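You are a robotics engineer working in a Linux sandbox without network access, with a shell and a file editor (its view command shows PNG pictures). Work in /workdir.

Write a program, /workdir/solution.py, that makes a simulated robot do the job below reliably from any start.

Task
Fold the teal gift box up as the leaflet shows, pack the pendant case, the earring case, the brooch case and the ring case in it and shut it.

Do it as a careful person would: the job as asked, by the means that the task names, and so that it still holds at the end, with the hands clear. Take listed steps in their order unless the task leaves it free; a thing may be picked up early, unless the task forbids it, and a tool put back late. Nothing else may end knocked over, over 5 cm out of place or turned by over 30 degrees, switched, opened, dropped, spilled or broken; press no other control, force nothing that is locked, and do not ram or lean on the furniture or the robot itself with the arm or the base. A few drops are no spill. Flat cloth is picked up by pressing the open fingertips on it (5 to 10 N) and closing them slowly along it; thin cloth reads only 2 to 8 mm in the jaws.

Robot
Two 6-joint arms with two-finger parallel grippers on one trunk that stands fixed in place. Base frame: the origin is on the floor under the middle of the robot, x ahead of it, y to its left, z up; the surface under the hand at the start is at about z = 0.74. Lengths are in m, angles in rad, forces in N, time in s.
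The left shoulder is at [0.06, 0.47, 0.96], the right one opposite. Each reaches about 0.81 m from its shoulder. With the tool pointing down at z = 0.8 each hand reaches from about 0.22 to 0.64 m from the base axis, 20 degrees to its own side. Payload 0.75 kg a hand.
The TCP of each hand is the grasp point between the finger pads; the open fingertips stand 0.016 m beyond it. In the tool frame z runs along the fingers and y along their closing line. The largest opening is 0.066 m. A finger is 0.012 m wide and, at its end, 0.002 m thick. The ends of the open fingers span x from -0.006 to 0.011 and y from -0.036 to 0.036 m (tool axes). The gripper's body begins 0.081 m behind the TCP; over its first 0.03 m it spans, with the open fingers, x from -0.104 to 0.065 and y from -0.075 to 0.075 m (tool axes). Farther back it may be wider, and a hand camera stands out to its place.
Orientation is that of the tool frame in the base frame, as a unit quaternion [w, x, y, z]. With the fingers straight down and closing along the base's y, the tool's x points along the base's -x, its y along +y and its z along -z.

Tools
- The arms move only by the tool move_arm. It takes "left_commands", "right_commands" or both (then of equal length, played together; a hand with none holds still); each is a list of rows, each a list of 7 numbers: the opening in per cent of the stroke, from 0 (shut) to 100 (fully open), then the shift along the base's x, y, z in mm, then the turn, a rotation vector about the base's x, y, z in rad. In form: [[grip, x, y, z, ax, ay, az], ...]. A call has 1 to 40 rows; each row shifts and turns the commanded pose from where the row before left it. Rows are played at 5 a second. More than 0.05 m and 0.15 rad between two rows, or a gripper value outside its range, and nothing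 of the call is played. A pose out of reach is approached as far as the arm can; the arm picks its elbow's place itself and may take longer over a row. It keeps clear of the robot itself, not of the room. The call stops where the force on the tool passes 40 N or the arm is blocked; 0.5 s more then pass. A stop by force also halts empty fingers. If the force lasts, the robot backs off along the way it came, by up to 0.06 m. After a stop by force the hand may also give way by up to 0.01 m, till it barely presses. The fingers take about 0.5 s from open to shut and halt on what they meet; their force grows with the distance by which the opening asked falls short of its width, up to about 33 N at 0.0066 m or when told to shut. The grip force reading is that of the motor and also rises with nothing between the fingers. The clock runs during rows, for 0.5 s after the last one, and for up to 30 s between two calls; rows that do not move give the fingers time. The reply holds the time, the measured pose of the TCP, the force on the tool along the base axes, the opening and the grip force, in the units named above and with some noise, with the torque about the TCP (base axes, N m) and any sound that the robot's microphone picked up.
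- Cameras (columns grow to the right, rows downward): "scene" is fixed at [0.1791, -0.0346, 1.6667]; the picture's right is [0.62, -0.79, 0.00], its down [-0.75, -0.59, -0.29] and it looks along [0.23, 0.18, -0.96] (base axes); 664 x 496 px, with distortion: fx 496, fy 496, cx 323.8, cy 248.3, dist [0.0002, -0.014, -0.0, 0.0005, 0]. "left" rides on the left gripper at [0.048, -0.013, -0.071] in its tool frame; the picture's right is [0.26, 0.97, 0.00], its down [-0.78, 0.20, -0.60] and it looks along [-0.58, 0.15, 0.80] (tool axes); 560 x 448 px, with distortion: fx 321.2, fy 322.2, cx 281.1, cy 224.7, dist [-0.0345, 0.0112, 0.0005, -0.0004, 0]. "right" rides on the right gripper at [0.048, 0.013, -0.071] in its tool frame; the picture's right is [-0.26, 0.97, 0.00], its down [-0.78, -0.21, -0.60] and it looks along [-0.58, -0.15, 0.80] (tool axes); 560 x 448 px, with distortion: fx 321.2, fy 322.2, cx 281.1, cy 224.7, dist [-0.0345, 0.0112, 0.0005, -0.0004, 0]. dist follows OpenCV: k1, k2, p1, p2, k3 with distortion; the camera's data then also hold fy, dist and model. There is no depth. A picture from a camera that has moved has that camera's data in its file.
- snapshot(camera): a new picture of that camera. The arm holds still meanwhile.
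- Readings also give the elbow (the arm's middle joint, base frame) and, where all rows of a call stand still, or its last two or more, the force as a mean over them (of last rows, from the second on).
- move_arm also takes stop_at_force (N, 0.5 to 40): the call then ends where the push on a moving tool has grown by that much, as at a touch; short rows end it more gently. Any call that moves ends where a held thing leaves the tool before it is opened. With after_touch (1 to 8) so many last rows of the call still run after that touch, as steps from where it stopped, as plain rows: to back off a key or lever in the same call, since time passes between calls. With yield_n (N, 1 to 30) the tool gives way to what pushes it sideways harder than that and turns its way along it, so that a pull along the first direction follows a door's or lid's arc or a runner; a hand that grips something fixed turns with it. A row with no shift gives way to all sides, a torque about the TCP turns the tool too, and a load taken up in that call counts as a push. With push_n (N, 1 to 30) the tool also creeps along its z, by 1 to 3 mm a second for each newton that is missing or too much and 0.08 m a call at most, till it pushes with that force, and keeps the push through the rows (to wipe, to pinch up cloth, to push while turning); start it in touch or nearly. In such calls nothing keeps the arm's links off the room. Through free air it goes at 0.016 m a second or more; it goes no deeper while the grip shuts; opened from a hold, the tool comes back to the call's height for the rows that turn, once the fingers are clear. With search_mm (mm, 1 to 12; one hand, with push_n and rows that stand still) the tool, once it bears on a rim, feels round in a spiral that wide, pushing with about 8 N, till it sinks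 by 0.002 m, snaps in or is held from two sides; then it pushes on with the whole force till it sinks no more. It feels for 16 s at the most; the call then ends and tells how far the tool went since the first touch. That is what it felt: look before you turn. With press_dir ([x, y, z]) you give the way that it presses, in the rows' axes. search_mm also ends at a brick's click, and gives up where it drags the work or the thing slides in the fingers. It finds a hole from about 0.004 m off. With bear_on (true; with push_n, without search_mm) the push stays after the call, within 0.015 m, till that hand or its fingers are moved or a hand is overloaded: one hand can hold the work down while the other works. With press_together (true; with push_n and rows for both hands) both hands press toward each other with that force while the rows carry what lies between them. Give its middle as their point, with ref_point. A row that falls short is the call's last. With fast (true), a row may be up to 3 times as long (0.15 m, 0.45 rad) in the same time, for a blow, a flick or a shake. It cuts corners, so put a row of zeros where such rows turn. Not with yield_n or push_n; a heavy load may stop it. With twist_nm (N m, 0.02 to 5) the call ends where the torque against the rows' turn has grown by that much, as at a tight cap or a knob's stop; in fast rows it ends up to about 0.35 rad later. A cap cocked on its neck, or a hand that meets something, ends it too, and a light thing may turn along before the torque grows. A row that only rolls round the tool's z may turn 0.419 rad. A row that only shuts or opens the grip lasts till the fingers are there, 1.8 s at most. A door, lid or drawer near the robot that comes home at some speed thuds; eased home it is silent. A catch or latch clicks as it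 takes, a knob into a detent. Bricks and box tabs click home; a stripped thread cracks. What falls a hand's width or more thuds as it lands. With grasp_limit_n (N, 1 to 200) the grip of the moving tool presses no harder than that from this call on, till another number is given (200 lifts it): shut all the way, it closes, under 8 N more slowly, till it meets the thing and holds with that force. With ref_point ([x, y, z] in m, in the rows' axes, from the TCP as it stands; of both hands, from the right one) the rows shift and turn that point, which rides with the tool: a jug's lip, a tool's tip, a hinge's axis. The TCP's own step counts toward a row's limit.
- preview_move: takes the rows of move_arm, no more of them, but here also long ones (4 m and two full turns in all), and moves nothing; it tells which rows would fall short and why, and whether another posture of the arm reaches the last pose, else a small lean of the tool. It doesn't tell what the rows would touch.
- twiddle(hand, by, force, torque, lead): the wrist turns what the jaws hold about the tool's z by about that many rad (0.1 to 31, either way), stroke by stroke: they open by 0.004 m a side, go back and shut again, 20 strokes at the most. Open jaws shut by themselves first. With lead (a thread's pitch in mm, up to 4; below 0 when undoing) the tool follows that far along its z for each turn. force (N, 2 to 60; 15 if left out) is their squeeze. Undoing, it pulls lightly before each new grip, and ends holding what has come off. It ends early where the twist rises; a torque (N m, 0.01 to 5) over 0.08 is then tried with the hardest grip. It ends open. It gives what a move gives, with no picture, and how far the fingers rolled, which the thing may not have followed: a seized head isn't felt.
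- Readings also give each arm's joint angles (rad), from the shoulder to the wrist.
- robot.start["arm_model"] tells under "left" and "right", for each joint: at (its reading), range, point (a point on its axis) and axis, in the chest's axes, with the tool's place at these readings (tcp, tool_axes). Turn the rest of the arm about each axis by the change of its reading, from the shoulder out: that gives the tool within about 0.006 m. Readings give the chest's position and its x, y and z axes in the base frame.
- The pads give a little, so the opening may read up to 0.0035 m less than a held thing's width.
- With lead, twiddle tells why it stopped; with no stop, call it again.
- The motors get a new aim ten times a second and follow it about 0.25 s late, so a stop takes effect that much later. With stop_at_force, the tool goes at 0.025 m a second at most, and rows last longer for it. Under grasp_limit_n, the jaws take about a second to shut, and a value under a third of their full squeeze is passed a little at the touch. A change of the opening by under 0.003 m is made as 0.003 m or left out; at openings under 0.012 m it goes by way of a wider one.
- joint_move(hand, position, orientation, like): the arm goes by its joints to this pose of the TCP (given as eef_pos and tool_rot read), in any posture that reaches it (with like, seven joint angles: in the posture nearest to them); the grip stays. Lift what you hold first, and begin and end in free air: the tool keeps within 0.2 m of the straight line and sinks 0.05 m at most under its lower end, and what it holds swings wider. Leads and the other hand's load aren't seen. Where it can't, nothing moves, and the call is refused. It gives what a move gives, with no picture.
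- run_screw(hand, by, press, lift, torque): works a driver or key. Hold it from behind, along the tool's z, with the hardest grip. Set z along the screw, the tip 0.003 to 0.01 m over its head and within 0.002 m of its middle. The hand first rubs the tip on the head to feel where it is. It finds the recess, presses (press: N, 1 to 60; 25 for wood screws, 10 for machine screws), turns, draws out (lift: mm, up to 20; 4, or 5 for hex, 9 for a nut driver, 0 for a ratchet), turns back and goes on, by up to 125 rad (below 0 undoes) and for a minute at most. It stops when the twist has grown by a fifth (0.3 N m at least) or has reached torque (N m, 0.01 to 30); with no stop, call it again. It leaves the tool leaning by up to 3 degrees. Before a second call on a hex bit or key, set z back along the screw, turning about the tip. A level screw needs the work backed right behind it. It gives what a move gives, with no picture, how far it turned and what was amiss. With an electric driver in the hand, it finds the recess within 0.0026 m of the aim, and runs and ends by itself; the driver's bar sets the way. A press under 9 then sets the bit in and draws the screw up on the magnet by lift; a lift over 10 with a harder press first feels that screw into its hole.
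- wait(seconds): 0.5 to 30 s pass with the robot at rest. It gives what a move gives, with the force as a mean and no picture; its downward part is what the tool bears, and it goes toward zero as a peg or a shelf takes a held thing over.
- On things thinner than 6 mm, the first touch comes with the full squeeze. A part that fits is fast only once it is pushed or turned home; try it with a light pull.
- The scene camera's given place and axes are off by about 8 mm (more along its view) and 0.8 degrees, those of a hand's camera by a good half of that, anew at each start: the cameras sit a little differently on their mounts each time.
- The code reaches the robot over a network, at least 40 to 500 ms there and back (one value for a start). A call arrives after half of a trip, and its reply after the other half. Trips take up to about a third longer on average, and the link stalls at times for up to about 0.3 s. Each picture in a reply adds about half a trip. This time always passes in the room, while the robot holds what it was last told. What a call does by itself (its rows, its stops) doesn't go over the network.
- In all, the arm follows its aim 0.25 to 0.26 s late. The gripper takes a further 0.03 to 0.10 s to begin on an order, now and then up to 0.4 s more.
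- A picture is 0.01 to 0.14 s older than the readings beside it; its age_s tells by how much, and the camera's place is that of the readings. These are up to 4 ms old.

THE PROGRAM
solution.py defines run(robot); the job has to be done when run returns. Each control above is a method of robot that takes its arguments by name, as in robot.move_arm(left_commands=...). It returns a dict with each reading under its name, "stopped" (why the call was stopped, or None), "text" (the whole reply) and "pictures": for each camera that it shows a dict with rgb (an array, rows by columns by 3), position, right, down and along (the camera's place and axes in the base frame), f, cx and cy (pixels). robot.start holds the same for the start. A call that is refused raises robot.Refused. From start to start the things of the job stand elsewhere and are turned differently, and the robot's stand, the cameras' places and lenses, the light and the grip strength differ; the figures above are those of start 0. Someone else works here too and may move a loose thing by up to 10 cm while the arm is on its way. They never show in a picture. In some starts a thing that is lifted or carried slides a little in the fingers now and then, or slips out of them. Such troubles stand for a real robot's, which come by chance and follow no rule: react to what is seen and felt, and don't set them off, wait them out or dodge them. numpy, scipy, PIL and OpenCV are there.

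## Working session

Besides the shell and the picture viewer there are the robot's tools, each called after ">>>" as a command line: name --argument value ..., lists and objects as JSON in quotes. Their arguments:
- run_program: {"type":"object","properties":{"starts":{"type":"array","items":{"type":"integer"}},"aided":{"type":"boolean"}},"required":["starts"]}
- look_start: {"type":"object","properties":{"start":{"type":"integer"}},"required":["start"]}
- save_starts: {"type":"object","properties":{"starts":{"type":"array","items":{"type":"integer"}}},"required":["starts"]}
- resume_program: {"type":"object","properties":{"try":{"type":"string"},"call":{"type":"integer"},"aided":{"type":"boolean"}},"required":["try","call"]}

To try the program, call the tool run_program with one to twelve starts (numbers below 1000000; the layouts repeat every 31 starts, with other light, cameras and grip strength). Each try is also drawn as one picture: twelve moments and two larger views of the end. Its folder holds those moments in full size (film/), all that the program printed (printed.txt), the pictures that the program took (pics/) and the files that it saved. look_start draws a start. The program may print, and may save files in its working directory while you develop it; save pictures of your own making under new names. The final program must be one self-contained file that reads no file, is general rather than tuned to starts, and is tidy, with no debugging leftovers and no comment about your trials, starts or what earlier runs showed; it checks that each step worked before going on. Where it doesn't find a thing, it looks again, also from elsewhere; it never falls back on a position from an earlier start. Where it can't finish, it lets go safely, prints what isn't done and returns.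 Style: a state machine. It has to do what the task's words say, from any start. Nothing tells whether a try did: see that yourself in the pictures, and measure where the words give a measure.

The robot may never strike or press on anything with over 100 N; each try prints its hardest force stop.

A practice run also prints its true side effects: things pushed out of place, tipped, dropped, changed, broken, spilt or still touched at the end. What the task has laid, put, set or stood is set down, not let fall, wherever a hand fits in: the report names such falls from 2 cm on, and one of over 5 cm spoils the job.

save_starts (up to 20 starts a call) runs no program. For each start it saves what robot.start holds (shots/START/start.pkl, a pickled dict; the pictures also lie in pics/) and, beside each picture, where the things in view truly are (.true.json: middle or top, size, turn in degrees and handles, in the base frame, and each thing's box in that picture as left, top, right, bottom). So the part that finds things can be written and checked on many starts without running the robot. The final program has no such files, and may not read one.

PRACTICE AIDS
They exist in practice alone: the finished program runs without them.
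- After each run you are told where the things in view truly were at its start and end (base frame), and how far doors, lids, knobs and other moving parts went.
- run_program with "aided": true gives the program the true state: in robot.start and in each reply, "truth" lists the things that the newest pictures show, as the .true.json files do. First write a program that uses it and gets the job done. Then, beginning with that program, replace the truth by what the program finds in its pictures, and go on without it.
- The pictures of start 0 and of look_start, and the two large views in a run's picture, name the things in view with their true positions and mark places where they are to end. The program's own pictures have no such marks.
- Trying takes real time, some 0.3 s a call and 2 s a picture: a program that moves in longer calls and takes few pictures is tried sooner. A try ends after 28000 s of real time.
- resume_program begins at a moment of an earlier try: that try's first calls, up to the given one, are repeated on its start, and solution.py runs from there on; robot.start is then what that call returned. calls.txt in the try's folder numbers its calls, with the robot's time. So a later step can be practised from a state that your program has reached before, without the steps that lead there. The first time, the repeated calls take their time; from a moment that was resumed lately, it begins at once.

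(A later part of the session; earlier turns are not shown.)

```bash
cd /workdir; cat src/c_motion.py; cat dev.py; cat po.py; cat PO
```

```text
# ---------------------------------------------------------------- moving and looking

class Trouble(Exception):
    """Something went wrong that the current step cannot put right."""


def tool_pose(point, along, across, at=TIP):
    """The pose that puts the tool's point `at` here, fingers along one direction and closing along another."""
    z = unit(along)
    y = unit(np.asarray(across, float) - z * (z @ across))
    rot = np.c_[np.cross(y, z), y, z]
    return frame(rot, np.asarray(point, float) - rot @ at)


def lean_and_spin(pose):
    """An orientation as a spin about the vertical from DOWN, and then a lean (a rotation vector)."""
    axis = np.cross(-EZ, pose[:3, 2])
    lean = axis / max(np.linalg.norm(axis), 1e-9) * np.arccos(np.clip(-pose[2, 2], -1, 1))
    spun = turn(-lean) @ pose[:3, :3] @ DOWN
    return lean, np.arctan2(spun[1, 0], spun[0, 0])


NO_PUSH = np.zeros(3)
Key = namedtuple("Key", "pose opening push angles", defaults=(NO_PUSH, None))


class Hand:
    """One arm: its readings, and the lead its command needs to overcome the joints' sag and friction."""

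    PLAY = np.array([2.5, 10.0, 7.0, 3.0, 5.0, 4.0]) * 1e-3
    STIFFNESS = np.array([175.0, 320.0, 480.0, 80.0, 200.0, 50.0])

    def __init__(self, side, chain):
        self.side, self.chain = side, chain
        self.q = self.goal = self.command = self.force = self.torque = None
        self.width = self.opening = STROKE
        self.heading, self.push = np.zeros(6), NO_PUSH
        self.trims = np.zeros((2, 6))

    def read(self, reply):
        w, x, y, z = reply[self.side + "_tool_rot"]
        q = self.chain.joints(frame(Rotation.from_quat([x, y, z, w]).as_matrix(), reply[self.side + "_eef_pos"]))
        rounded = np.delete(reply[self.side + "_joint angles"], 2)
        self.q = q if abs(q - rounded).max() < 0.01 else rounded
        self.width = reply[self.side + "_gripper_width"]
        self.force, self.torque = np.array(reply[self.side + "_ft_force"]), np.array(reply[self.side + "_ft_torque"])

    def lead(self):
        tool, axes, points = self.chain.links(self.goal)
        torques = np.cross(axes, carry(tool, TIP) - points) @ self.push
        weight = self.chain.weight_torques(self.goal)[0]
        sag = np.array([0, -3e-3 - 2.8e-3 * weight, -5.5e-3, 0, 0, 0])
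        heading = self.heading.copy()
        heading[1] = min(1, heading[1] + max(0, -self.push[2] / 6))      # bearing down, the shoulder never eases off
        trim = self.trims[0] + (heading + 1) / 2 * (self.trims[1] - self.trims[0])
        friction = self.PLAY + (0, 1.3e-3 * weight, 0, 0, 0, 0)
        return sag + heading * friction + trim + torques / self.STIFFNESS

    def row(self, goal, opening, push=NO_PUSH):
        """The row of move_arm that takes the joints to this goal, the fingertips pushing with this force."""
        self.heading = np.clip(self.heading + (goal - self.goal) / 0.002, -1, 1)
        self.goal, self.opening, self.push, before = goal, opening, push, self.command
        self.command = self.chain.pose(goal + self.lead())
        return np.r_[np.clip(100 * opening / STROKE, 0, 100), (self.command - before)[:3, 3] / MM,
                     rotvec_of(self.command[:3, :3] @ before[:3, :3].T)]

    def learn(self):
        """After a free move: put the miss of each joint down to its friction, and head for the goal."""
        miss = self.goal - self.q
        for way, trim in zip((-1, 1), self.trims):
            trim += np.where(self.heading * way > 0.9, np.clip(miss, -0.012, 0.012), 0)
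        self.trims = np.clip(self.trims, -0.025, 0.025)
        self.heading = np.where(abs(miss) > 0.0008, np.sign(miss), self.heading)


class Rig:
    """Both arms and the cameras. Poses here are true ones, as far as the belief knows the arms' errors."""

    ROW_SHIFT, ROW_TURN = 0.025, 0.095

    def __init__(self, robot):
        self.robot, self.belief, self.room = robot, Belief(), Room()
        self.hands = {side: Hand(side, chain) for side, chain in self.belief.chains.items()}
        self.sounds = ""
        self.holder = self.hold = None         # the hand that bears on the box, and the key with which it does
        self.read(robot.start)

    def read(self, reply):
        self.sounds += str(reply.get("heard") or "")
        for hand in self.hands.values():
            hand.read(reply)

    def pose(self, side):
        return self.belief.tool(side, self.hands[side].q)

    def aim(self, side):
        return self.belief.tool(side, self.hands[side].goal)

    def solve(self, side, pose):
        return self.hands[side].chain.joints(pose, self.belief[side])

    def anchor(self, side):
        """Make the arm's command known, by sending it to where it is."""
        hand = self.hands[side]
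        hand.goal, hand.heading, hand.push = hand.q, np.zeros(6), NO_PUSH
        hand.command = hand.chain.pose(hand.goal + hand.lead())
        x, y, z, w = Rotation.from_matrix(hand.command[:3, :3]).as_quat().tolist()
        self.read(self.robot.joint_move(hand=side, position=hand.command[:3, 3].tolist(), orientation=[w, x, y, z],
                                        like=np.insert(hand.q, 2, 0).tolist()))

    def play(self, tracks, **options):
        """Play lists of (joints, opening, push), one entry a row. Returns why it was stopped, if it was."""
        tracks = {side: track for side, track in tracks.items() if track}
        length = max(map(len, tracks.values()), default=0)
        if not length:
            return None
        rows = np.reshape([[self.hands[side].row(*track[min(i, len(track) - 1)]) for side, track in tracks.items()]
                           for i in range(length)], (length, len(tracks), 7))
        shifts, turns = (np.linalg.norm(part, axis=2).max(axis=1) for part in (rows[..., 1:4], rows[..., 4:]))
        parts = np.maximum(shifts // 48, turns // 0.145).astype(int) + 1
        rows[..., 1:] /= parts[:, None, None]
        rows = np.repeat(rows, parts, axis=0)
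        for first in range(0, len(rows), 40):
            reply = self.robot.move_arm(**{side + "_commands": rows[first:first + 40, i].tolist()
                                           for i, side in enumerate(tracks)}, **options)
            self.read(reply)
            if reply["stopped"] or "out of reach" in reply["text"]:
                for side in tracks:
                    self.anchor(side)
                left = re.search(r"row (\d+) \((\w+) hand\): the held thing left", reply["stopped"] or "")
                if left and left[2] in tracks and tracks[left[2]][-1][1] > 0:        # open fingers only brushed it
                    done = np.searchsorted(np.cumsum(parts), first + int(left[1]), side="right")
                    return self.play({side: track[min(done, len(track) - 1):] for side, track in tracks.items()}, **options)
                return reply["stopped"] or "out of reach"
        return None

    def track(self, side, waypoints, speed=0.12, start=None):
        """Rows along straight lines through poses or keys."""
        hand, step, rows = self.hands[side], min(0.2 * speed, self.ROW_SHIFT), []
        last = start or Key(self.aim(side), hand.opening, hand.push)
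        for waypoint in waypoints:
            key = waypoint if isinstance(waypoint, Key) else Key(waypoint, last.opening)
            distance, angle = gap(last.pose, key.pose)
            count = int(np.ceil(max(distance / step, angle / min(8 * step, self.ROW_TURN), key.opening != last.opening,
                                    np.linalg.norm(key.push - last.push) / 3) - 1e-3))
            for share in np.arange(1, count + 1) / max(count, 1):
                q = self.solve(side, between(last.pose, key.pose, share))
                if hand.chain.room(q) < -0.1:
                    raise Trouble(f"the {side} hand cannot reach {key.pose[:3, 3].round(3)}")
                rows.append((q, last.opening + share * (key.opening - last.opening),
                             last.push + share * (key.push - last.push)))
            last = key
        return rows

    def move_both(self, waypoints, speed):
        """Take each hand through its waypoints, so that they start and arrive together."""
        tracks = {side: self.track(side, points, speed) for side, points in waypoints.items()}
        length = max(1, *map(len, tracks.values()))
        for side, track in tracks.items():
            hand = self.hands[side]
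            rows = np.array([np.r_[row] for row in [(hand.goal, hand.opening, hand.push)] + track])
            at = np.linspace(0, len(track), length + 1)[1:]
            rows = np.array([np.interp(at, np.arange(len(rows)), column) for column in rows.T]).T
            tracks[side] = [(row[:6], row[6], row[7:]) for row in rows]
        return self.play(tracks)

    def move(self, side, *waypoints, speed=0.12, **options):
        return self.play({side: self.track(side, waypoints, speed)}, **options)

    def glide(self, side, start, end):
        """Joints along a straight line between two poses, the hand spinning the way that its wrist allows."""
        (lean_a, spin_a), (lean_b, spin_b) = lean_and_spin(start), lean_and_spin(end)
        for spin in sorted(wrap(spin_b - spin_a) + np.array([0, -2, 2]) * np.pi, key=abs):
            angle = np.hypot(spin, np.linalg.norm(lean_b - lean_a))
            count = int(max(gap(start, end)[0] / self.ROW_SHIFT, angle / self.ROW_TURN)) + 1
            path = [self.solve(side, frame(turn(lean_a + share * (lean_b - lean_a)) @ turn((spin_a + share * spin) * EZ)
                                           @ DOWN, start[:3, 3] + share * (end - start)[:3, 3]))
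                    for share in np.linspace(0, 1, count + 1)]
            if min(map(self.hands[side].chain.room, path)) > -0.1 and abs(np.diff(path, axis=0)).max() < 0.6:
                return path[1:]
        return None

    def swivel(self, side, start, end):
        """Joints from one pose to another, each turning evenly and the shoulder lifting the hand where it would sink."""
        first, last = self.solve(side, start), self.solve(side, end)
        floor = min(hand_corners(pose, STROKE)[:, 2].min() for pose in (start, end)) - 0.01
        shares = np.linspace(0, 1, int(np.nan_to_num(abs(last - first).sum()) / 0.12) + 3)[1:, None]
        for lift in (0, 0.15, 0.3, 0.5):
            path = first + shares * (last - first) - lift * np.sin(np.pi * shares) * np.eye(6)[1]
            corners = np.array([hand_corners(self.belief.tool(side, q), STROKE) for q in np.nan_to_num(path)])
            if self.hands[side].chain.room(path).min() > -0.1 and corners[..., 2].min() > floor \
                    and self.room.hand_fits(corners).all():
                return list(path)
        return None

    def within_reach(self, side, pose):
        """The pose, drawn toward the shoulder if the arm would be stretched for it."""
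        chain = self.hands[side].chain
        out = pose[:3, 3] - chain.HAND * pose[:3, 2] - chain.shoulder
        share = np.sqrt(max(chain.REACH ** 2 - out[2] ** 2, 0.01)) / np.hypot(*out[:2])
        return shifted(pose, min(share - 1, 0) * out * (1, 1, 0))

    def back_off(self, side, distance, opening=None):
        """Take any push off the fingers and draw them back along their own line."""
        pose, opening = self.aim(side), self.hands[side].opening if opening is None else opening
        self.move(side, Key(pose, opening), self.within_reach(side, shifted(pose, -distance * pose[:3, 2])))

    def crossing(self, side, start, end, margin):
        """Two poses over these, so high that the hand passes over all that lies between them."""
        way = np.linspace(start[:3, 3], end[:3, 3], 20)
        card = carry(self.belief.box(), card_points(self.belief.angles()))
        top = max(card[cdist(card[:, :2], way[:, :2]).min(axis=1) < 0.1, 2].max(initial=0),
                  TABLE_Z + max(0.042, self.room.at(self.room.heights, way).max()))
        droop = max(pose[2, 3] - hand_corners(pose, STROKE)[:, 2].min() for pose in (start, end))
        return [self.within_reach(side, shifted(pose, max(0, top + droop + margin - pose[2, 3]) * EZ))
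                for pose in (start, end)]

    def route(self, side, pose, opening=None, margin=0.025):
        """Rows that rise, cross over, keeping away from the other hand, and come down to a pose."""
        hand, other = self.hands[side], self.hands[OTHER[side]]
        opening = hand.opening if opening is None else opening
        start, end = self.crossing(side, self.aim(side), pose, margin)
        middle, balls = between(start, end, 0.5), hand_balls(self.aim(other.side), other.opening)
        away = unit((hand_balls(middle, 0)[:, :3] - balls[:, :3]).mean(axis=0) * (1, 1, 0)) + 0.4 * EZ
        ways = [[]] + [[self.within_reach(side, shifted(p, out * away)) for p in (start, end)] for out in (0.05, 0.1)]
        found = []
        for leg, stops in product((self.glide, self.swivel), ways):
            legs = [leg(side, a, b) for a, b in zip([start] + stops, stops + [end])]
            if None not in legs:
                path = sum(legs, [])
                found.append((min(balls_apart(hand_balls(self.belief.tool(side, q), opening), balls) for q in path), path))
                if found[-1][0] > 0.005:
                    break
        if not found:
            raise Trouble(f"the {side} hand finds no way to {pose[:3, 3].round(3)}")
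        return (self.track(side, [start]) + [(q, opening) for q in max(found, key=lambda way: way[0])[1]]
                + self.track(side, [pose], start=Key(end, opening)))

    def travel(self, side, pose, opening=None, **way):
        stopped = self.play({side: self.route(side, pose, opening, **way)})
        if stopped:
            raise Trouble(f"the {side} arm was stopped on its way: {stopped}")

    def settle(self, side, tolerance=0.7 * MM, tries=3):
        """In free air: correct what friction has left between the tool and its aim."""
        hand = self.hands[side]
        for _ in range(tries):
            if gap(self.pose(side), self.aim(side))[0] < tolerance or np.linalg.norm(hand.force) > 12:
                break
            hand.learn()
            self.play({side: [(hand.goal, hand.opening)]})

    def bear(self, side, force):
        """Of a hand that pushes down: change its push until the force reads as much."""
        hand = self.hands[side]
        for _ in range(2):
            lack = np.clip(force - hand.force[2], -8, 8)
            if not -5 < lack < 3:
                self.move(side, Key(self.aim(side), hand.opening, hand.push - lack * EZ))

    def grip(self, side, opening, **options):
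        """Move the fingers alone. Returns the width they come to."""
        hand = self.hands[side]
        self.play({side: [(hand.goal, opening, hand.push)]}, **options)
        return hand.width

    def wait(self, seconds):
        self.read(self.robot.wait(seconds=seconds))

    def picture(self, camera, reply=None):
        reply = reply or self.robot.snapshot(camera=camera)
        return Picture(camera, reply["pictures"][camera], {side: hand.q for side, hand in self.hands.items()},
                       {side: hand.width for side, hand in self.hands.items()})


# ======================================================= dev harness
import pickle, os, time, traceback
np.set_printoptions(precision=1, suppress=True, linewidth=220)
RESUME = None; THEN = None; STOP = None; SPLIT = (); PICS = True
def say(*a):
    open('log.txt', 'a').write(' '.join(str(x) for x in a) + '\n')
SHORT = {'left side': 'Ls', 'right side': 'Rs', 'left front ear': 'LF', 'right front ear': 'RF', 'left back ear': 'LB', 'right back ear': 'RB',
         'front': 'fr', 'top': 'top', 'inner': 'in', 'back': 'bk', 'lid': 'lid', 'left wing': 'Lw', 'right wing': 'Rw', 'flap': 'flap'}
THEIRS = {'front': 'front wall', 'top': 'wall top', 'inner': 'inner wall', 'back': 'back wall', 'flap': 'lid flap', 'left wing': 'left lid wing', 'right wing': 'right lid wing'}
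class Recorder:
    def __init__(s, robot):
        s.r = robot; s.start = robot.start; s.Refused = robot.Refused; s.n = 0; s.calls = []; s.truth = {}; s.fresh = set(); s.note(robot.start); s.last = robot.start
    def note(s, r):
        if r.get('truth'):
            t = r['truth']; t = t['things'] if isinstance(t, dict) else t
            s.fresh = {x['name'] for x in t}
            for x in t: s.truth[x['name']] = x
    def __getattr__(s, name):
        f = getattr(s.r, name)
        def call(**kw):
            s.n += 1
            r = f(**kw); s.note(r)
            if 'clock' in r: s.last = r
            ex = [l for l in r['text'].split('\n') if not l.startswith(('stops so far', 'clock', 'left_', 'right_', 'chest', 'left joints', 'right joints'))]
            if name != 'snapshot' and (r.get('stopped') or ex): say('   !', s.n, name, (r.get('stopped') or '')[:70] or ex)
            s.calls.append((s.n, name, kw, {k: v for k, v in r.items() if k not in ('pictures', 'text')}))
            return r
        return call
JOB = []
def tang(k):
    R = JOB[0].rig.robot; n = 'teal gift box ' + THEIRS.get(k, k); t = R.truth.get(n)
    return '%.0f%s' % (t['now'], '' if n in R.fresh else '?') if t else '-'
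def focus():
    P = JOB[0].plan
    if not P or not P.task.creases: return []
    c = P.task.creases
    return ['front', 'top', 'inner', 'left side', 'right side', 'left front ear', 'right front ear'] if 'inner' in c else ['back', 'lid', 'flap', 'left wing', 'right wing'] if 'lid' in c else c
def tstate():
    R = JOB[0].rig.robot; b = R.truth.get('teal gift box')
    return ('T %.0f %.0f %.0f y%.0f t%s ' % (*np.array(b['centre']) * 1000, b['yaw'], b['tilt']) if b else '') + ' '.join('%s %s' % (SHORT[k], tang(k)) for k in focus()) if b else ''
def st(rig, side, tag=''):
    h = rig.hands[side]; inv = inverse(rig.belief.box())
    p = carry(inv @ rig.pose(side), TIP) * 1000; a = carry(inv @ rig.aim(side), TIP) * 1000
    say('%3d   %s %s' % (rig.robot.n, tag, side[0]), p.round().astype(int), 'miss', p - a, 'F', (inv[:3, :3] @ h.force).round().astype(int), 'w %.1f' % (h.width * 1000), '|', tstate())
def overlay(B, p, name):
    im = np.ascontiguousarray(p.rgb[..., ::-1].clip(0, 255).astype(np.uint8))
    px, ac, _ = B.box_edges(p, B.hidden(p, B.camera(p), 7))
    if len(px):
        off, ok = p.falling_edges(p.teal, px, ac, np.full(len(px), 2.5), 4)
        for u, o, k in zip(px, off, ok): cv2.circle(im, tuple(np.round(u * 16).astype(int)), 14, (0, 255, 255) if k and abs(o) < 1.3 else (0, 0, 255), -1, shift=4)
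    cv2.imwrite(name + '.jpg', im)
SCANS = []
_scan = Belief.scan
def scan(self, p, c):
    r = _scan(self, p, c); SCANS.append(' '.join('%s %.0f(%.0f,%.0f)' % (SHORT[k], a / DEG, 100 * l, 100 * m) for k, (a, l, m) in r.items())); return r
Belief.scan = scan
_take_in = take_in
def take_in(B, p, creases=(), **k):
    SCANS.clear(); r = _take_in(B, p, creases, **k); R = JOB[0].rig.robot
    if PICS: overlay(B, p, 'o%03d' % R.n)
    off = [(SHORT[k], round(B.angle(k) / DEG), tang(k)) for k in SHORT if tang(k) != '-' and tang(k)[-1] != '?' and abs(float(tang(k)) - B.angle(k) / DEG) > 6]
    say('%3d  look' % R.n, p.camera[0], 'ok' if r is not None else 'FAIL', '%d/%d %.2f' % B.quality, 'B %.0f %.0f y%.1f' % tuple(B['place'] * (1000, 1000, 1 / DEG)), ' '.join('%s %.0f' % (SHORT[k], B.angle(k) / DEG) for k in creases), SCANS or '', '|', tstate(), 'OFF %s' % off if off else ''); return r
_find_case = find_case
def find_case(B, p, name, near, reach):
    pl, sc = _find_case(B, p, name, near, reach); R = JOB[0].rig.robot; t = R.truth.get(name)
    say('%3d  case' % R.n, p.camera[0], name[:4], '%.2f' % sc, None if pl is None else pl * (1000, 1000, 1 / DEG), t and (t['centre'], t['yaw'], t['tilt'])); return pl, sc
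def splitting(f, tag):
    def g(rig, side, keys, *a, **k):
        keys = list(keys); P = JOB[0].plan; n = 2 if P and any(s in P.task.name for s in SPLIT) else 999
        for i in range(0, len(keys), n):
            try: f(rig, side, keys[i:i + n], *a, **k)
            finally:
                A = keys[i:i + n][-1].angles
                st(rig, side, tag + (' ' + str([round(A[c] / DEG) for c in (ROLL if 'inner' in P.task.creases else P.task.creases)]) if A and P else ''))
    return g
follow = splitting(follow, 'f'); follow_held = splitting(follow_held, 'h')
_grip = Rig.grip
def grip(rig, side, *a, **k):
    r = _grip(rig, side, *a, **k); st(rig, side, 'grip %s' % k.get('grasp_limit_n', '')); return r
Rig.grip = grip
_bear = Rig.bear
def bear(rig, side, f):
    n = rig.robot.n; _bear(rig, side, f)
    if rig.robot.n > n: st(rig, side, 'bear %s' % f)
Rig.bear = bear
_both = Rig.move_both
def move_both(rig, w, speed):
    r = _both(rig, w, speed); st(rig, list(w)[0], 'both'); return r
Rig.move_both = move_both
_plan_any = plan_any
def plan_any(rig, makers, content):
    t = time.process_time(); P, way = _plan_any(rig, makers, content)
    num = lambda m: [round(float(a), 3) for a in m.args if isinstance(a, (int, float))]
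    say('%3d PLAN %.0fs' % (rig.robot.n, time.process_time() - t), P.task.name, P.side, '%.2f' % P.score, num(P.stroke.make), [(np.round(h.poses[0][:3, 3] * 1000).astype(int).tolist(), num(h.make)) for h in P.holds], len(way) or '', way[-1] * (1000, 1000, 1 / DEG) if way else ''); return P, way
def checkpoint(job):
    rig = job.rig; B = rig.belief
    pickle.dump(dict(n=rig.robot.n, mean=B.mean, cov=B.cov, packed=B.packed, hands={s: {k: v for k, v in vars(h).items() if k != 'chain'} for s, h in rig.hands.items()}, truth=rig.robot.truth, bare=np.packbits(rig.room.bare), cases=rig.room.cases, hauls=job.hauls), open('ck_%d.pkl' % rig.robot.n, 'wb'))
def restore(job, path):
    rig = job.rig; c = pickle.load(open(path, 'rb')); rig.robot.n = c['n']; B = rig.belief; B.mean, B.cov, B.packed = c['mean'], c['cov'], c['packed']
    for s, h in rig.hands.items(): vars(h).update(c['hands'][s])
    rig.robot.truth = {**c['truth'], **rig.robot.truth}; rig.room.bare = np.unpackbits(c['bare'])[:len(rig.room.bare)] > 0; rig.room.cases = c['cases']; rig.room.measure(); job.hauls = c['hauls']; job.calibrated = True
    if B.angle('top') + B.angle('inner') > 160 * DEG: B.lock_front()
class Halt(Exception): pass
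class DevJob(Job):
    def find(self):
        if RESUME and not self.calibrated: restore(self, RESUME); return (lambda: THEN(self)) if THEN else self.choose
        return Job.find(self)
    def choose(self):
        checkpoint(self); say('%3d == choose t=%.0f cpu=%.0f wall=%s' % (self.rig.robot.n, self.rig.robot.last.get('clock', 0), time.process_time(), time.strftime('%H:%M:%S'))); return Job.choose(self)
    def perform(self):
        if STOP and STOP(self): raise Halt(self.plan.task.name)
        return Job.perform(self)
    def recover(self):
        say('%3d TROUBLE' % self.rig.robot.n, self.troubles[-1]); return Job.recover(self)
    def give_up(self):
        say('%3d GIVE UP' % self.rig.robot.n, self.troubles[-1]); return Job.give_up(self)
def run(robot):
    job = DevJob(Recorder(robot)); JOB[:] = [job]
    try: job.run()
    except Halt as e: say('halt before', e)
    except Exception: say(traceback.format_exc()); print(traceback.format_exc()[-600:])
    say('END', job.rig.robot.n, dict((k, v) for k, v in job.tries.items() if v > 1), job.troubles, ' '.join('%s %s' % (v, tang(k)) for k, v in SHORT.items()))
    pickle.dump(job.rig.robot.calls, open('calls.pkl', 'wb'))
# planning only, over layouts, with nominal outcomes
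from ck import *
import os
CACHE = {}
def cached(mk):
    if mk.func.__name__ == 'packing': return mk
    ang = mk.args[-1]; key = (mk.func.__name__, mk.args[:-1], tuple(round(a / DEG) for a in ang.values()))
    def f():
        if key not in CACHE: CACHE[key] = mk()
        return CACHE[key]
    return f
def setup(i):
    path = '/tmp/po_%d.pkl' % i
    r = R0(); r.start = lib.start(i); job = Job(r); rig = job.rig; B = rig.belief; room = rig.room
    if not os.path.exists(path):
        pics = [rig.picture(c, r.start) for c in ('left', 'right', 'scene')]
        B.guess('place', find_blank(B, pics), [0.02, 0.02, 0.06]); [B.fit_box(p) for p in pics]
        for p in pics: room.see(B, p)
        G['_find_case'] and None
        T = {**lib.truth(i)}; cases = {}
        for n in CASES:
            if n in T: cases[n] = np.r_[T[n]['centre'][:2], T[n]['yaw'] * DEG]
        ks = list(cases); assert len(ks) >= 3, (i, ks)
        if len(ks) == 3:
            m = [n for n in CASES if n not in cases][0]; N = list(CASES); j = N.index(m); opp = N[3 - j]
            cases[m] = sum(cases[n] for n in ks if n != opp) - cases[opp]; cases[m][2] = cases[opp][2]
        c = np.mean([p[:2] for p in cases.values()], axis=0); d = cases['earring case'][:2] - cases['pendant case'][:2] + cases['ring case'][:2] - cases['brooch case'][:2]
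        loc = carry(inverse(placed([*c, np.arctan2(d[1], d[0])])), room.cells)
        tray = (abs(loc[:, :2]) < 0.08).all(axis=1)
        x, y = room.cells[:, :2].T; ty = T.get('polishing cloth', {}).get('centre', [0.458, -0.37]); 
        room.bare |= (x < ty[0] + 0.17) & (y > ty[1] + 0.13) & (y < ty[1] + 0.8); room.bare &= ~tray
        pickle.dump((B['place'], room.bare, cases), open(path, 'wb'))
    place, room.bare, room.cases = pickle.load(open(path, 'rb')); rig.belief.__init__(); B.guess('place', place, 0.001); room.measure()
    for h in rig.hands.values(): h.chain = B.chains[h.side]
    return job
AFTER = {'side': 82, 'ear': 86, 'wing': 98, 'flap': 65, 'back': 30}
def apply(job, P):
    B = job.rig.belief; n = P.task.name; c = P.task.creases
    def put(**k):
        for a, v in k.items(): B.guess(a, v * DEG, 0.01)
    if n.startswith('lift'): put(**{c[0]: 20}) if c[0] != 'inner' else put(front=8, top=8, inner=14)
    elif n == 'fold the front up': put(front=38, top=10, inner=14)
    elif n.startswith('crease'): put(front=35, top=14, inner=37)
    elif 'inner wall down' in n: B.lock_front()
    elif n.startswith('pack'): B.packed[n[9:]] = P.stroke.make.args[0]
    elif n.startswith('shut'): put(back=87, lid=94, flap=86)
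    else:
        put(**{c[0]: AFTER[kind_of(c[0])]})
        if 'side' in c[0]: put(**{c[0].replace('side', 'front ear'): -8, c[0].replace('side', 'back ear'): -8})
def abbr(n):
    w = n.split(); s = ' '.join(w[2:]).replace(' up', '').replace(' in', '') if w[0] != 'pack' else w[2][:1]
    return {'lift': '^', 'fold': '', 'crease': 'crimp', 'raise': '', 'pack': '+', 'shut': 'shut'}[w[0]] + {'the': ''}.get(s, SHORT.get(s, 'roll' if 'down' in s else 'bk' if 'back' in s else '' if w[0] in ('crease', 'shut') else s))
def play(i, stop=None, verbose=False):
    job = setup(i); G['JOB'][:] = [job]; rig = job.rig; G['locate'] = lambda *a: None; out = []; hauls = 0; t = time.time(); worst = 1
    for _ in range(60):
        steps = [cached(m) for m in job.open_steps()]
        if not steps: break
        if stop and stop in steps[0]().name: return job
        try: P, way = G['_plan_any'](rig, steps, job.content() if hasattr(job, 'content') else (0.05 if job.hauls == 0 else -1))
        except Trouble as e: out.append('FAIL ' + str(e)[23:]); break
        if way:
            job.hauls += 1; hauls += 1; out.append('>(%.0f,%.0f,%.0f)' % tuple(way[-1] * (100, 100, 1 / DEG))); rig.belief.guess('place', way[-1], 0.001); continue
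        job.hauls = 0; worst = min(worst, P.score)
        if verbose or not P.task.name.startswith(('lift', 'pack')) or P.score < 0.05: out.append('%s%s%.0f' % (abbr(P.task.name), {'left': '<', 'right': '|'}[P.side], 100 * P.score))
        if verbose: print(P.task.name, P.side, round(P.score, 2), [round(float(a), 3) for a in P.stroke.make.args if isinstance(a, (int, float))], [(h.make.func.__name__, np.round(carry(h.poses[-1], TIP) * 1000).astype(int).tolist(), [round(float(a) / DEG) for a in h.make.args if isinstance(a, (int, float))]) for h in P.holds])
        apply(job, P)
    job.out = out
    print(i, 'h%d' % hauls, 'min %.0f' % (100 * worst), '%.0fs' % (time.time() - t), ' '.join(out if os.environ.get('V') else out[-2:] if 'FAIL' in out[-1] else []), flush=True)
    return job
if __name__ == '__main__':
    for i in sys.argv[1:]: play(int(i))
#!/bin/bash
cd /workdir; export OMP_NUM_THREADS=1 OPENBLAS_NUM_THREADS=1
python3 po.py $(seq 0 2 30) > po0.txt 2>&1 & python3 po.py $(seq 1 2 30) > po1.txt 2>&1; wait; sort -n po0.txt po1.txt
```

```bash
cd /workdir; cat src/b_vision.py
```

```text
# ---------------------------------------------------------------- pictures

class Picture:
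    """A picture with the lens distortion taken out, and the arm's joints when it was taken."""

    def __init__(self, camera, data, joints, openings):
        self.camera, self.joints, self.openings = camera, joints, openings
        self.focal = np.array([data["f"], data.get("fy", data["f"])])
        self.centre = np.array([data["cx"], data["cy"]])
        axes = Rotation.from_matrix(np.array([data["right"], data["down"], data["along"]], float).T)
        self.given = frame(axes.as_matrix(), data["position"])
        lens = np.array([[self.focal[0], 0, self.centre[0]], [0, self.focal[1], self.centre[1]], [0, 0, 1]])
        self.height, self.width = data["rgb"].shape[:2]
        maps = cv2.initUndistortRectifyMap(lens, np.array(data.get("dist", np.zeros(5)), float), None, lens,
                                           (self.width, self.height), cv2.CV_32FC1)
        rgb = cv2.remap(np.asarray(data["rgb"], np.float32), *maps, cv2.INTER_LINEAR, borderMode=cv2.BORDER_REPLICATE)
        self.rgb = cv2.GaussianBlur(rgb, (0, 0), 0.7)
        red, green, blue = np.moveaxis(self.rgb, 2, 0)
        self.teal = green - 1.1 * red - np.maximum(0, blue - 1.15 * green)
        self.is_teal = (green > 1.45 * red + 4) & (green > 0.78 * blue) & (blue > 0.6 * green)
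        share = self.teal / (green + 8)
        self.level, usual = np.median(np.c_[self.teal[self.is_teal], share[self.is_teal]].tolist() or [(30, 0.6)], axis=0)
        self.evidence = np.where(self.is_teal, np.clip(4 * share / usual - 2.4, -1, 1), -1)

    def pixels(self, pose, points):
        """Where points fall in the picture from this camera pose, and their depths."""
        local = carry(inverse(pose), points)
        return local[:, :2] / np.maximum(local[:, 2:], 1e-3) * self.focal + self.centre, local[:, 2]

    def rays(self, pose, pixels):
        """Directions through pixels, scaled to a depth of one."""
        return np.c_[(pixels - self.centre) / self.focal, np.ones(len(pixels))] @ pose[:3, :3].T

    def inside(self, pixels, margin=3):
        return ((pixels > margin) & (pixels < (self.width - 1 - margin, self.height - 1 - margin))).all(axis=1)

    def at(self, image, pixels):
        index = np.clip(np.round(pixels), 0, (self.width - 1, self.height - 1)).astype(int)
        return image[index[..., 1], index[..., 0]]

    def slopes(self, pose, points, across):
        """How far each point's pixel moves along `across` per metre that the point moves."""
        local = carry(inverse(pose), points)
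        weighed = across * self.focal / local[:, 2:]
        return np.c_[weighed, -(weighed * local[:, :2]).sum(axis=1) / local[:, 2]] @ pose[:3, :3].T

    def falling_edges(self, image, pixels, across, reach, least):
        """Where the image falls most steeply along `across`, near each pixel, and if it does at all."""
        steps = np.arange(-np.ceil(reach.max()) - 1.5, np.ceil(reach.max()) + 1.6, 0.5)
        spots = pixels[:, None] + steps[None, :, None] * across[:, None]
        profile = map_coordinates(image, [spots[..., 1], spots[..., 0]], order=1, mode="nearest")
        fall, steps = profile[:, :-4] - profile[:, 4:], steps[2:-2]
        peak = (fall[:, 1:-1] >= fall[:, :-2]) & (fall[:, 1:-1] > fall[:, 2:])
        off = abs(steps[1:-1]) / reach[:, None]
        merit = np.where(peak & (off <= 1), np.sqrt(np.maximum(fall[:, 1:-1], 0)) * (1 - 0.6 * off), 0)
        best, row = merit.argmax(axis=1) + 1, np.arange(len(pixels))
        before, top, after = fall[row, best - 1], fall[row, best], fall[row, best + 1]
        offset = steps[best] + 0.25 * np.clip((before - after) / np.minimum(before - 2 * top + after, -1e-3), -1, 1)
        return offset, (merit.max(axis=1) > 0) & (top > least)


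# ---------------------------------------------------------------- what is believed of the world

class Belief:
    """A joint estimate of the arms' and cameras' errors and of the box's place and creases."""

    MOUNT = np.array([0.003, 0.003, 0.007] + [0.006] * 3)
    SCENE = np.array([0.01] * 3 + [0.015] * 3)
    COARSE = 6                                 # pixels to one cell of a silhouette
    JITTER = np.array([0.0002] * 3 + [0.001] * 3)
    # Lines on a fingertip's outline: a point, a direction, a length and the way into the finger.
    TIP_LINES = [((1.0, -0.05, 16.0), (1, 0.006, 0), 6, (0, 0.7, -0.7)),
                 ((-1.48, 0.0, 14.0), (-0.346, 0.092, -1), 14, (0.7, 0.7, 0)),
                 ((9.26, 2.24, 14.0), (0.21, 0.41, -1), 14, (-0.7, -0.7, 0))]

    def __init__(self):
        self.chains = {side: Chain(side) for side in ("left", "right")}
        blocks = [("left", Chain.ERRORS), ("right", Chain.ERRORS), ("left camera", self.MOUNT),
                  ("right camera", self.MOUNT), ("scene camera", self.SCENE), ("jitter", self.JITTER),
                  ("place", [0.02, 0.02, 0.1]), ("lift", [1e-4, 3e-4, 3e-4]), ("creases", [1e-3] * len(CREASES))]
        ends = np.cumsum([len(spread) for _, spread in blocks])
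        self.part = {name: np.arange(end - len(spread), end) for (name, spread), end in zip(blocks, ends)}
        self.part.update({name: self.part["creases"][i:i + 1] for i, name in enumerate(CREASES)})
        self.mean = np.zeros(ends[-1])
        self.cov = np.diag(np.concatenate([spread for _, spread in blocks]) ** 2)
        self.packed = {}                       # the frames of the cases in the box, in the box frame
        self.locked = ()                       # the creases that can no longer move
        self.loaded = None                     # the hand that carries a case

    def __getitem__(self, name):
        return self.mean[self.part[name]]

    def angle(self, name):
        return float(self[name][0])

    def spread(self, name):
        return np.sqrt(np.diag(self.cov)[self.part[name]])

    def state(self):
        return self.mean.copy(), self.cov.copy()

    def restore(self, state):
        self.mean, self.cov = state[0].copy(), state[1].copy()

    def guess(self, name, value, spread):
        """Forget what was known of one part."""
        index = self.part[name]
        self.cov[index, :] = self.cov[:, index] = 0
        self.mean[index], self.cov[index, index] = value, np.square(spread)

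    def loosen(self, name, spread):
        self.cov[self.part[name], self.part[name]] += np.square(spread)

    def disturb(self, shift, bend=0.0):
        """Allow for the box having slid, and for its standing panels having been bent."""
        self.loosen("place", [shift, shift, shift / 0.2])
        self.loosen("creases", bend * np.clip(abs(self["creases"]) / (20 * DEG), 0.2, 1) * ~np.isin(CREASES, self.locked))

    def lock_front(self):
        for name, angle in LATCHED.items():
            self.guess(name, angle * DEG, 0.5 * DEG)
        self.locked = list(LATCHED)

    def box(self):
        (x, y, yaw), (z, pitch, roll) = self["place"], self["lift"]
        return frame(turn([pitch, roll, 0]) @ turn(yaw * EZ), (x, y, TABLE_Z + z))

    def angles(self):
        return dict(zip(CREASES, self["creases"]))

    def frames(self):
        return panel_frames(self.box(), self.angles())

    def tool(self, side, q):
        return self.chains[side].pose(q, self[side])

    def camera(self, picture):
        pose, side = picture.given, picture.camera
        error, jitter = self[side + " camera"], self["jitter"]
        if side != "scene":
            q = picture.joints[side]
            pose = self.tool(side, q) @ inverse(self.chains[side].pose(q)) @ pose
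        return pose @ frame(turn(error[3:] + jitter[3:]), error[:3] + jitter[:3])

    def _twists(self, pose_of, names):
        """How a pose moves with each of these parts: rows of (shift at the origin, turn)."""
        twists, base = np.zeros((len(self.mean), 6)), inverse(pose_of())
        for i in np.concatenate([self.part[name] for name in names]):
            self.mean[i] += 1e-6
            step = (pose_of() @ base - np.eye(4)) / 1e-6
            self.mean[i] -= 1e-6
            twists[i] = (*step[:3, 3], step[2, 1], step[0, 2], step[1, 0])
        return twists

    def hidden(self, picture, pose, margin, cases=True):
        """The pixels that the hands, the arms, the platform and the packed cases may cover."""
        mask, hulls = np.zeros((picture.height, picture.width), np.uint8), [PLATFORM]
        hulls += [points[ConvexHull(points).vertices]
                  for name, at in self.packed.items() if cases for points in [case_points(name, self.box() @ at)]]
        for side, q in picture.joints.items():
            tool, _, points = self.chains[side].links(q, self[side])
            hulls += [carry(tool, finger_hull(s, picture.openings[side])) for s in (1, -1)]
            hulls += [carry(tool, block(-30, 38, -30, 30, -10, 30))] * (side == self.loaded)
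            if side != picture.camera:
                cube = block(-35, 35, -35, 35, -35, 35)
                hulls += [carry(tool, part) for part in PALM]
                hulls += [np.r_[points[i] + cube, points[i + 1] + cube] for i in (1, 2)]
        for hull in hulls:
            dense = hull[:, None, None] + np.linspace(0, 1, 9)[:, None] * (hull - hull[:, None])[:, :, None]
            pixels, depth = picture.pixels(pose, dense.reshape(-1, 3))
            pixels = pixels[(depth > 0.012) & (abs(pixels) < 9000).all(axis=1)]
            if len(pixels) > 2:
                cv2.fillConvexPoly(mask, cv2.convexHull(pixels.astype(np.int32)), 1)
        return cv2.dilate(mask, np.ones((2 * margin + 1,) * 2, np.uint8)) > 0

    def box_edges(self, picture, hidden, panels=PANELS):
        """These panels' borders of teal that should show in a picture, and how they move with the estimate."""
        pose, frames = self.camera(picture), self.frames()
        points = np.concatenate([carry(frames[s.panel], s.points) for s in SOLIDS])
        tangents = np.concatenate([s.tangents @ frames[s.panel][:3, :3].T for s in SOLIDS])
        owners = np.concatenate([[s.panel] * len(s.points) for s in SOLIDS])
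        pixels, depth = picture.pixels(pose, points)
        keep = np.flatnonzero((depth > 0.02) & picture.inside(pixels) & ~picture.at(hidden, pixels)
                              & np.isin(owners, list(panels)))
        points, owners, pixels, depth = points[keep], owners[keep], pixels[keep], depth[keep]
        along = picture.pixels(pose, points + MM * tangents[keep])[0] - pixels + 1e-9
        across = unit(along[:, ::-1] * (1, -1))
        (near, behind), (far, ahead) = (cast(frames, pose[:3, 3], picture.rays(pose, pixels + s * across))
                                        for s in (-0.3, 0.3))
        nearest = np.minimum(near, far)
        keep = (behind != ahead) & (abs(nearest - depth) < 2.5 * MM)
        across[ahead] *= -1
        points, owners, pixels, across = points[keep], owners[keep], pixels[keep], across[keep]
        slopes = picture.slopes(pose, points, across)
        screws = np.c_[slopes, np.cross(points, slopes)]
        moving = ["jitter", picture.camera + " camera"] + [picture.camera] * (picture.camera != "scene")
        twists = self._twists(self.box, ["place", "lift"]) - self._twists(lambda: self.camera(picture), moving)
        jacobian = screws @ twists.T
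        for name in CREASES:
            hinge = frames[name]
            axis, pivot = hinge[:3, :3] @ PANELS[name].axis, carry(hinge, PANELS[name].pivot)
            borne = np.isin(owners, borne_by([name]))
            jacobian[:, self.part[name][0]] = borne * (screws @ np.r_[np.cross(pivot, axis), axis])
        return pixels, across, jacobian

    def tip_edges(self, picture):
        """The outline of the camera's own fingertips, in the form that box_edges gives."""
        side, pose = picture.camera, self.camera(picture)
        tool = self.tool(side, picture.joints[side])
        rows = []
        for s in (1, -1):
            flip, root = np.array([1, s, 1]), s * picture.openings[side] / 2 * EY
            for start, way, length, inward in self.TIP_LINES:
                for step in np.linspace(0, length, 8):
                    point = root + (start + step * unit(way)) * flip * MM
                    rows.append([point, point + unit(way) * flip * MM, point + np.array(inward) * flip * MM])
        points = carry(tool, rows)
        pixels, ahead, within = (picture.pixels(pose, points[:, i])[0] for i in range(3))
        across = unit((ahead - pixels)[:, ::-1] * (1, -1))
        across *= np.sign(((within - pixels) * across).sum(axis=1))[:, None]
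        slopes = picture.slopes(pose, points[:, 0], across)
        twists = self._twists(lambda: self.camera(picture), [side + " camera"])
        return pixels, across, -np.c_[slopes, np.cross(points[:, 0], slopes)] @ twists.T

    def _fit(self, picture, image, edges, least, noise, nudge=0.0):
        """Pull the estimate onto the picture's edges. Returns the miss of each edge point, in pixels."""
        prior, known = self.mean.copy(), np.linalg.inv(self.cov)
        doubt, information, self.mean = self.cov, known, prior + nudge
        for i in range(8):
            pixels, across, jacobian = edges()
            if len(pixels) < 8:
                self.mean = prior
                return np.full(len(pixels), np.inf)
            sway = np.sqrt(np.einsum("ij,jk,ik->i", jacobian, self.cov, jacobian)) * 0.6 ** i
            sway = np.maximum(sway, np.sqrt(np.einsum("ij,jk,ik->i", jacobian, doubt, jacobian)))
            reach = np.clip(2.5 * sway + 2, 2.5, 35)
            offset, found = picture.falling_edges(image, pixels, across, reach, least)
            step = np.zeros(len(prior))
            for softness in (0.6, 0.4, 0.25, 0.2):
                miss = (offset - jacobian @ step) / np.maximum(softness * reach, 0.6)
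                weight = found / (1 + miss ** 2) ** 1.5 / (noise * np.maximum(1, reach / 6)) ** 2
                information = known + jacobian.T @ (jacobian * weight[:, None])
                step = np.linalg.solve(information, jacobian.T @ (weight * offset) + known @ (prior - self.mean))
            self.mean = self.mean + step
            doubt = np.linalg.inv(information)
        self.cov = (doubt + doubt.T) / 2
        return np.where(found, abs(offset - jacobian @ step), np.inf)

    def fit_tips(self, picture):
        """Learn from the fingertips how the hand's camera sits. Returns whether they showed."""
        self.guess("jitter", 0, self.JITTER)
        light = picture.rgb.max(axis=2)
        finger = np.percentile(light[picture.height // 2:], 20)
        light = 40 * np.log(np.minimum(light, 2.5 * finger + 25) + 10)
        before, nudge = self.state(), np.zeros(len(self.mean))
        for across, along in product((0, -5, 5), (0, 7, -7, 14, -14)):
            nudge[self.part[picture.camera + " camera"][:3]] = across * MM, 0, along * MM
            if np.mean(self._fit(picture, light, lambda: self.tip_edges(picture), 4, 1.0, nudge) < 1.2) > 0.82:
                return True
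            self.restore(before)
        return False

    def agreement(self, picture, panels):
        """How many edge points of these panels show in a picture where they are expected, and of how many."""
        pose = self.camera(picture)
        pixels, across, _ = self.box_edges(picture, self.hidden(picture, pose, 7), panels)
        if not len(pixels):
            return 0, 0
        allowed = 1 + 0.5 * MM * picture.focal[0] / gap(pose, self.box())[0]
        offset, found = picture.falling_edges(picture.teal, pixels, across, np.full(len(pixels), allowed + 1),
                                              0.12 * picture.level)
        return (found & (abs(offset) < allowed)).sum(), len(pixels)

    def fit_box(self, picture, without=()):
        """Learn from the box's edges, those of some panels left out; a picture that disagrees teaches nothing."""
        before, panels = self.state(), [name for name in PANELS if name not in without]
        self.guess("jitter", 0, self.JITTER)
        hidden = self.hidden(picture, self.camera(picture), 7)
        self._fit(picture, picture.teal, lambda: self.box_edges(picture, hidden, panels), 0.12 * picture.level, 0.9)
        pose, frames = self.camera(picture), self.frames()
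        pixels = np.argwhere(~hidden[::8, ::8])[:, ::-1] * 8.0
        depth, teal = cast(frames, pose[:3, 3], picture.rays(pose, pixels))
        teal &= depth < cast(frames, pose[:3, 3], picture.rays(pose, pixels), [s for s in SOLIDS if s.panel in without])[0]
        good, count = self.agreement(picture, panels)
        covered = picture.at(picture.is_teal, pixels[teal]).sum() / max(teal.sum(), 1)
        self.quality = good, count, covered
        if good >= max(20, 0.6 * count) and covered > 0.85:
            return True
        self.restore(before)
        return False

    def scan(self, picture, creases):
        """The angles of some creases that best explain a picture.

        Each comes with its leads over any angle far from it and over the believed one, as shares of the panel's size
        in the picture.
        """
        pose, box, angles = self.camera(picture), self.box(), self.angles()
        moving = [s for s in SOLIDS if s.panel in borne_by(with_top(dict.fromkeys(creases, 0.0)))]
        fine, coarse = np.arange(0, 97 if "back" in creases else 136, 3) * DEG, np.arange(0, 91, 18) * DEG
        grid = list(product(*[coarse] * len(creases)))

        def frames(state):
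            return panel_frames(box, {**angles, **with_top(dict(zip(creases, state)))})

        swept = [carry(frames(state)[s.panel], s.vertices) for state in grid + [fine[-1:]] for s in moving]
        pixels = np.clip(picture.pixels(pose, np.concatenate(swept))[0], -4000, 4000)
        region = cv2.fillConvexPoly(np.zeros(picture.teal.shape, np.uint8), cv2.convexHull(pixels.astype(np.int32)), 1)
        pixels = np.argwhere((cv2.dilate(region, np.ones((9, 9), np.uint8)) > 0) & ~self.hidden(picture, pose, 7))[:, ::-1]
        stride = max(1.0, len(pixels) / 8000)
        pixels = pixels[np.random.default_rng(0).permutation(len(pixels))[:8000]]
        rays, evidence = picture.rays(pose, pixels), stride * picture.at(picture.evidence, pixels)
        behind, teal_behind = cast(self.frames(), pose[:3, 3], rays, [s for s in SOLIDS if s not in moving])

        def score(state):
            depth, teal = cast(frames(state), pose[:3, 3], rays, moving)
            return evidence @ np.where(depth < behind, teal, teal_behind)

        state, leads = list(max([[angles[name] for name in creases]] + grid, key=score)), {}
        for i in list(range(len(creases))) * min(len(creases), 2):
            scores = np.array([score(state[:i] + [angle] + state[i + 1:]) for angle in fine])
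            state[i] = fine[scores.argmax()]
            solid = next(s for s in moving if s.panel == creases[i])
            depth = picture.pixels(pose, carry(frames(state)[solid.panel], solid.vertices))[1].mean()
            size = ConvexHull(solid.corners).volume * picture.focal.prod() / depth ** 2
            rivals = abs(fine - state[i]) > 13 * DEG, abs(fine - np.clip(angles[creases[i]], 0, fine[-1])) < 7 * DEG
            leads[creases[i]] = [(scores.max() - scores[rival].max()) / size for rival in rivals]
        return {name: (angle, *leads[name]) for name, angle in zip(creases, state)}

    def outline_score(self, looks, place, angles):
        """How well the blank's silhouette covers the teal of some pictures and nothing else."""
        frames = panel_frames(placed(place), angles)
        corners = np.concatenate([carry(frames[s.panel], s.vertices[len(s.corners):]) for s in SOLIDS])
        score = 0.0
        for picture, pose, evidence in looks:
            pixels = np.clip(picture.pixels(pose, corners)[0], -4000, 4000) * (16 / self.COARSE) - 7
            mask = np.zeros(evidence.shape, np.uint8)
            for polygon in np.split(pixels.astype(np.int32), OUTLINE_ENDS):
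                cv2.fillConvexPoly(mask, polygon, 1, shift=4)
            score += cv2.mean(evidence, mask)[0] * cv2.countNonZero(mask)
        return score

    def search(self, pictures, reach, creases=()):
        """Find a box that is too far from the estimate for its edges to be told apart."""
        looks = []
        for picture in pictures:
            pose = self.camera(picture)
            evidence = np.where(picture.is_teal, 1.0, -1.0) * ~self.hidden(picture, pose, 4)
            looks.append((picture, pose, cv2.resize(evidence, None, fx=1 / self.COARSE, fy=1 / self.COARSE,
                                                    interpolation=cv2.INTER_AREA)))

        def score(state):
            return self.outline_score(looks, state[:3], {**self.angles(), **dict(zip(creases, state[3:]))})

        now = np.r_[self["place"], [self.angle(name) for name in creases]]
        steps = np.r_[0.025, 0.025, 15 * DEG, [20 * DEG] * len(creases)]
        counts = np.round(np.array([reach[0], reach[0], reach[1]]) / steps[:3]).astype(int)
        grid = [now + steps * np.r_[cell, np.zeros(len(creases))] for cell in product(*(range(-n, n + 1) for n in counts))]
        ends = []
        for state in sorted(grid, key=score)[-3:]:
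            best = score(state)
            for size in (1, 0.5, 0.25, 0.12):
                for _ in range(8):
                    value, trial = max(((score(state + move), tuple(state + move))
                                        for move in np.r_[np.diag(steps), -np.diag(steps)] * size))
                    if value <= best:
                        break
                    best, state = value, np.array(trial)
            ends.append((best, tuple(state)))
        state = max(ends)[1]
        self.guess("place", state[:3], [0.006, 0.006, 0.04])
        for name, angle in zip(creases, state[3:]):
            self.guess(name, angle, 6 * DEG)


def find_blank(belief, pictures):
    """The flat blank's place (x, y, yaw) from the teal in some pictures."""
    cell = 5 * MM
    xs, ys = np.meshgrid(np.arange(-0.1, 0.95, cell), np.arange(-0.5, 0.8, cell))
    ground = np.c_[xs.ravel(), ys.ravel(), np.full(xs.size, TABLE_Z + CARD)]
    votes, looks = np.zeros(xs.size), np.zeros(xs.size)
    for picture in pictures:
        pose = belief.camera(picture)
        pixels, depth = picture.pixels(pose, ground)
        teal = picture.at(picture.is_teal, pixels)
        dark = picture.at(picture.rgb.max(axis=2), pixels) < 0.45 * np.percentile(picture.rgb.max(axis=2), 75)
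        seen = (depth > 0.05) & picture.inside(pixels) & (teal | ~dark)
        seen &= ~picture.at(belief.hidden(picture, pose, 4), pixels)
        votes += seen * np.where(teal, 1.0, -1.0)
        looks += seen
    evidence = (votes / np.maximum(looks, 1)).reshape(xs.shape).astype(np.float32)
    half, best = 58, (-np.inf, None)
    for yaw in np.arange(0, 360, 3) * DEG:
        shape = np.zeros((2 * half + 1,) * 2, np.uint8)
        for solid in SOLIDS:
            corners = solid.corners @ turn(yaw * EZ)[:2, :2].T / cell + half
            cv2.fillConvexPoly(shape, np.round(corners * 16).astype(np.int32), 1, shift=4)
        template = 2.0 * shape - cv2.dilate(shape, np.ones((5, 5), np.uint8))
        match = cv2.matchTemplate(evidence, template.astype(np.float32), cv2.TM_CCORR) / abs(template).sum()
        row, column = np.unravel_index(match.argmax(), match.shape)
        if match[row, column] > best[0]:
            best = match[row, column], np.array([xs[0, column + half], ys[row + half, 0], wrap(yaw)])
    return best[1]


def case_colour(picture, name):
    """Where a picture has a case's colour, and a measure in which the case stands out from all around by one or more."""
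    red, green, blue = np.moveaxis(np.log(picture.rgb + 4), 2, 0)
    light, warm, cool = green - np.percentile(green, 70), red - green, blue - green
    grey = (abs(warm) < 0.3) & (abs(cool + 0.08) < 0.25)
    return {"pendant case": (grey & (light < -0.45), (np.minimum(warm, 0) - green) / 0.6),
            "earring case": ((warm > 0.17) & (warm < 0.6) & (cool > -0.05), (warm + cool) / 0.4),
            "brooch case": (grey & (light > -0.2), np.minimum(red, blue) / 0.2),
            "ring case": ((warm > 0.6) & (cool > -0.4), warm / 0.7)}[name]


def find_case(belief, picture, name, near, reach):
    """The place (x, y, yaw) of a case within reach of a point, and how well its outline shows there (0 to 1)."""
    pose, half = belief.camera(picture), CASES[name]
    hidden = belief.hidden(picture, pose, 4, cases=False)
    coloured, measure = case_colour(picture, name)
    coloured &= ~hidden
    normals = np.repeat([EX, -EX, EY, -EY], 6, axis=0)
    outline = (normals + np.tile(np.linspace(-0.8, 0.8, 6), 4)[:, None] * np.cross(EZ, normals)) * (*half, 0)

    def pixels(points):
        spots, depth = picture.pixels(pose, points.reshape(-1, 3))
        return spots.reshape(*points.shape[:-1], 2), (picture.inside(spots) & (depth > 0.03)).reshape(points.shape[:-1])

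    def scores(places, band):
        frames = placed(places)
        inner, outer = (spread_over(frames, outline + s * band * normals + CASE_TOP * EZ) for s in (-1, 1))
        facing = ((outer - inner) * (pose[:3, 3] - outer)).sum(axis=2) > 0
        outer[facing, 2] -= CASE_TOP - CASE_FOOT
        (inner, shown), (outer, _) = pixels(inner), pixels(outer)
        contrast = np.clip(picture.at(measure, inner) - picture.at(measure, outer), -0.3, 1)
        clear = shown & picture.at(coloured, inner) & ~picture.at(hidden, outer) & ~(
            picture.at(coloured, outer) & (contrast < 0.3))
        return (contrast * clear).mean(axis=1)

    steps = np.arange(-reach, reach, 3 * MM)
    spots = np.array(list(product(steps + near[0], steps + near[1], [TABLE_Z + CASE_TOP])))
    ring, shown = pixels(spots[:, None] + np.array([radial(angle) for angle in np.arange(8) * np.pi / 4]) * 13 * MM)
    spots = spots[(shown & picture.at(coloured, ring)).sum(axis=1) >= 5]
    if not len(spots):
        return None, 0.0
    trials = [np.c_[spots[:, :2], np.full(len(spots), yaw)] for yaw in np.arange(0, 180, 12) * DEG]
    score, place = max((values.max(), tuple(places[values.argmax()]))
                       for places in trials for values in [scores(places, 3.5 * MM)])
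    places = place + np.array(list(product(range(-4, 5), repeat=3))) * (MM, MM, 2.5 * DEG)
    values = scores(places, 1.5 * MM) + scores(places, 3 * MM)
    return np.average(places, axis=0, weights=np.exp(20 * (values - values.max()))), score
```

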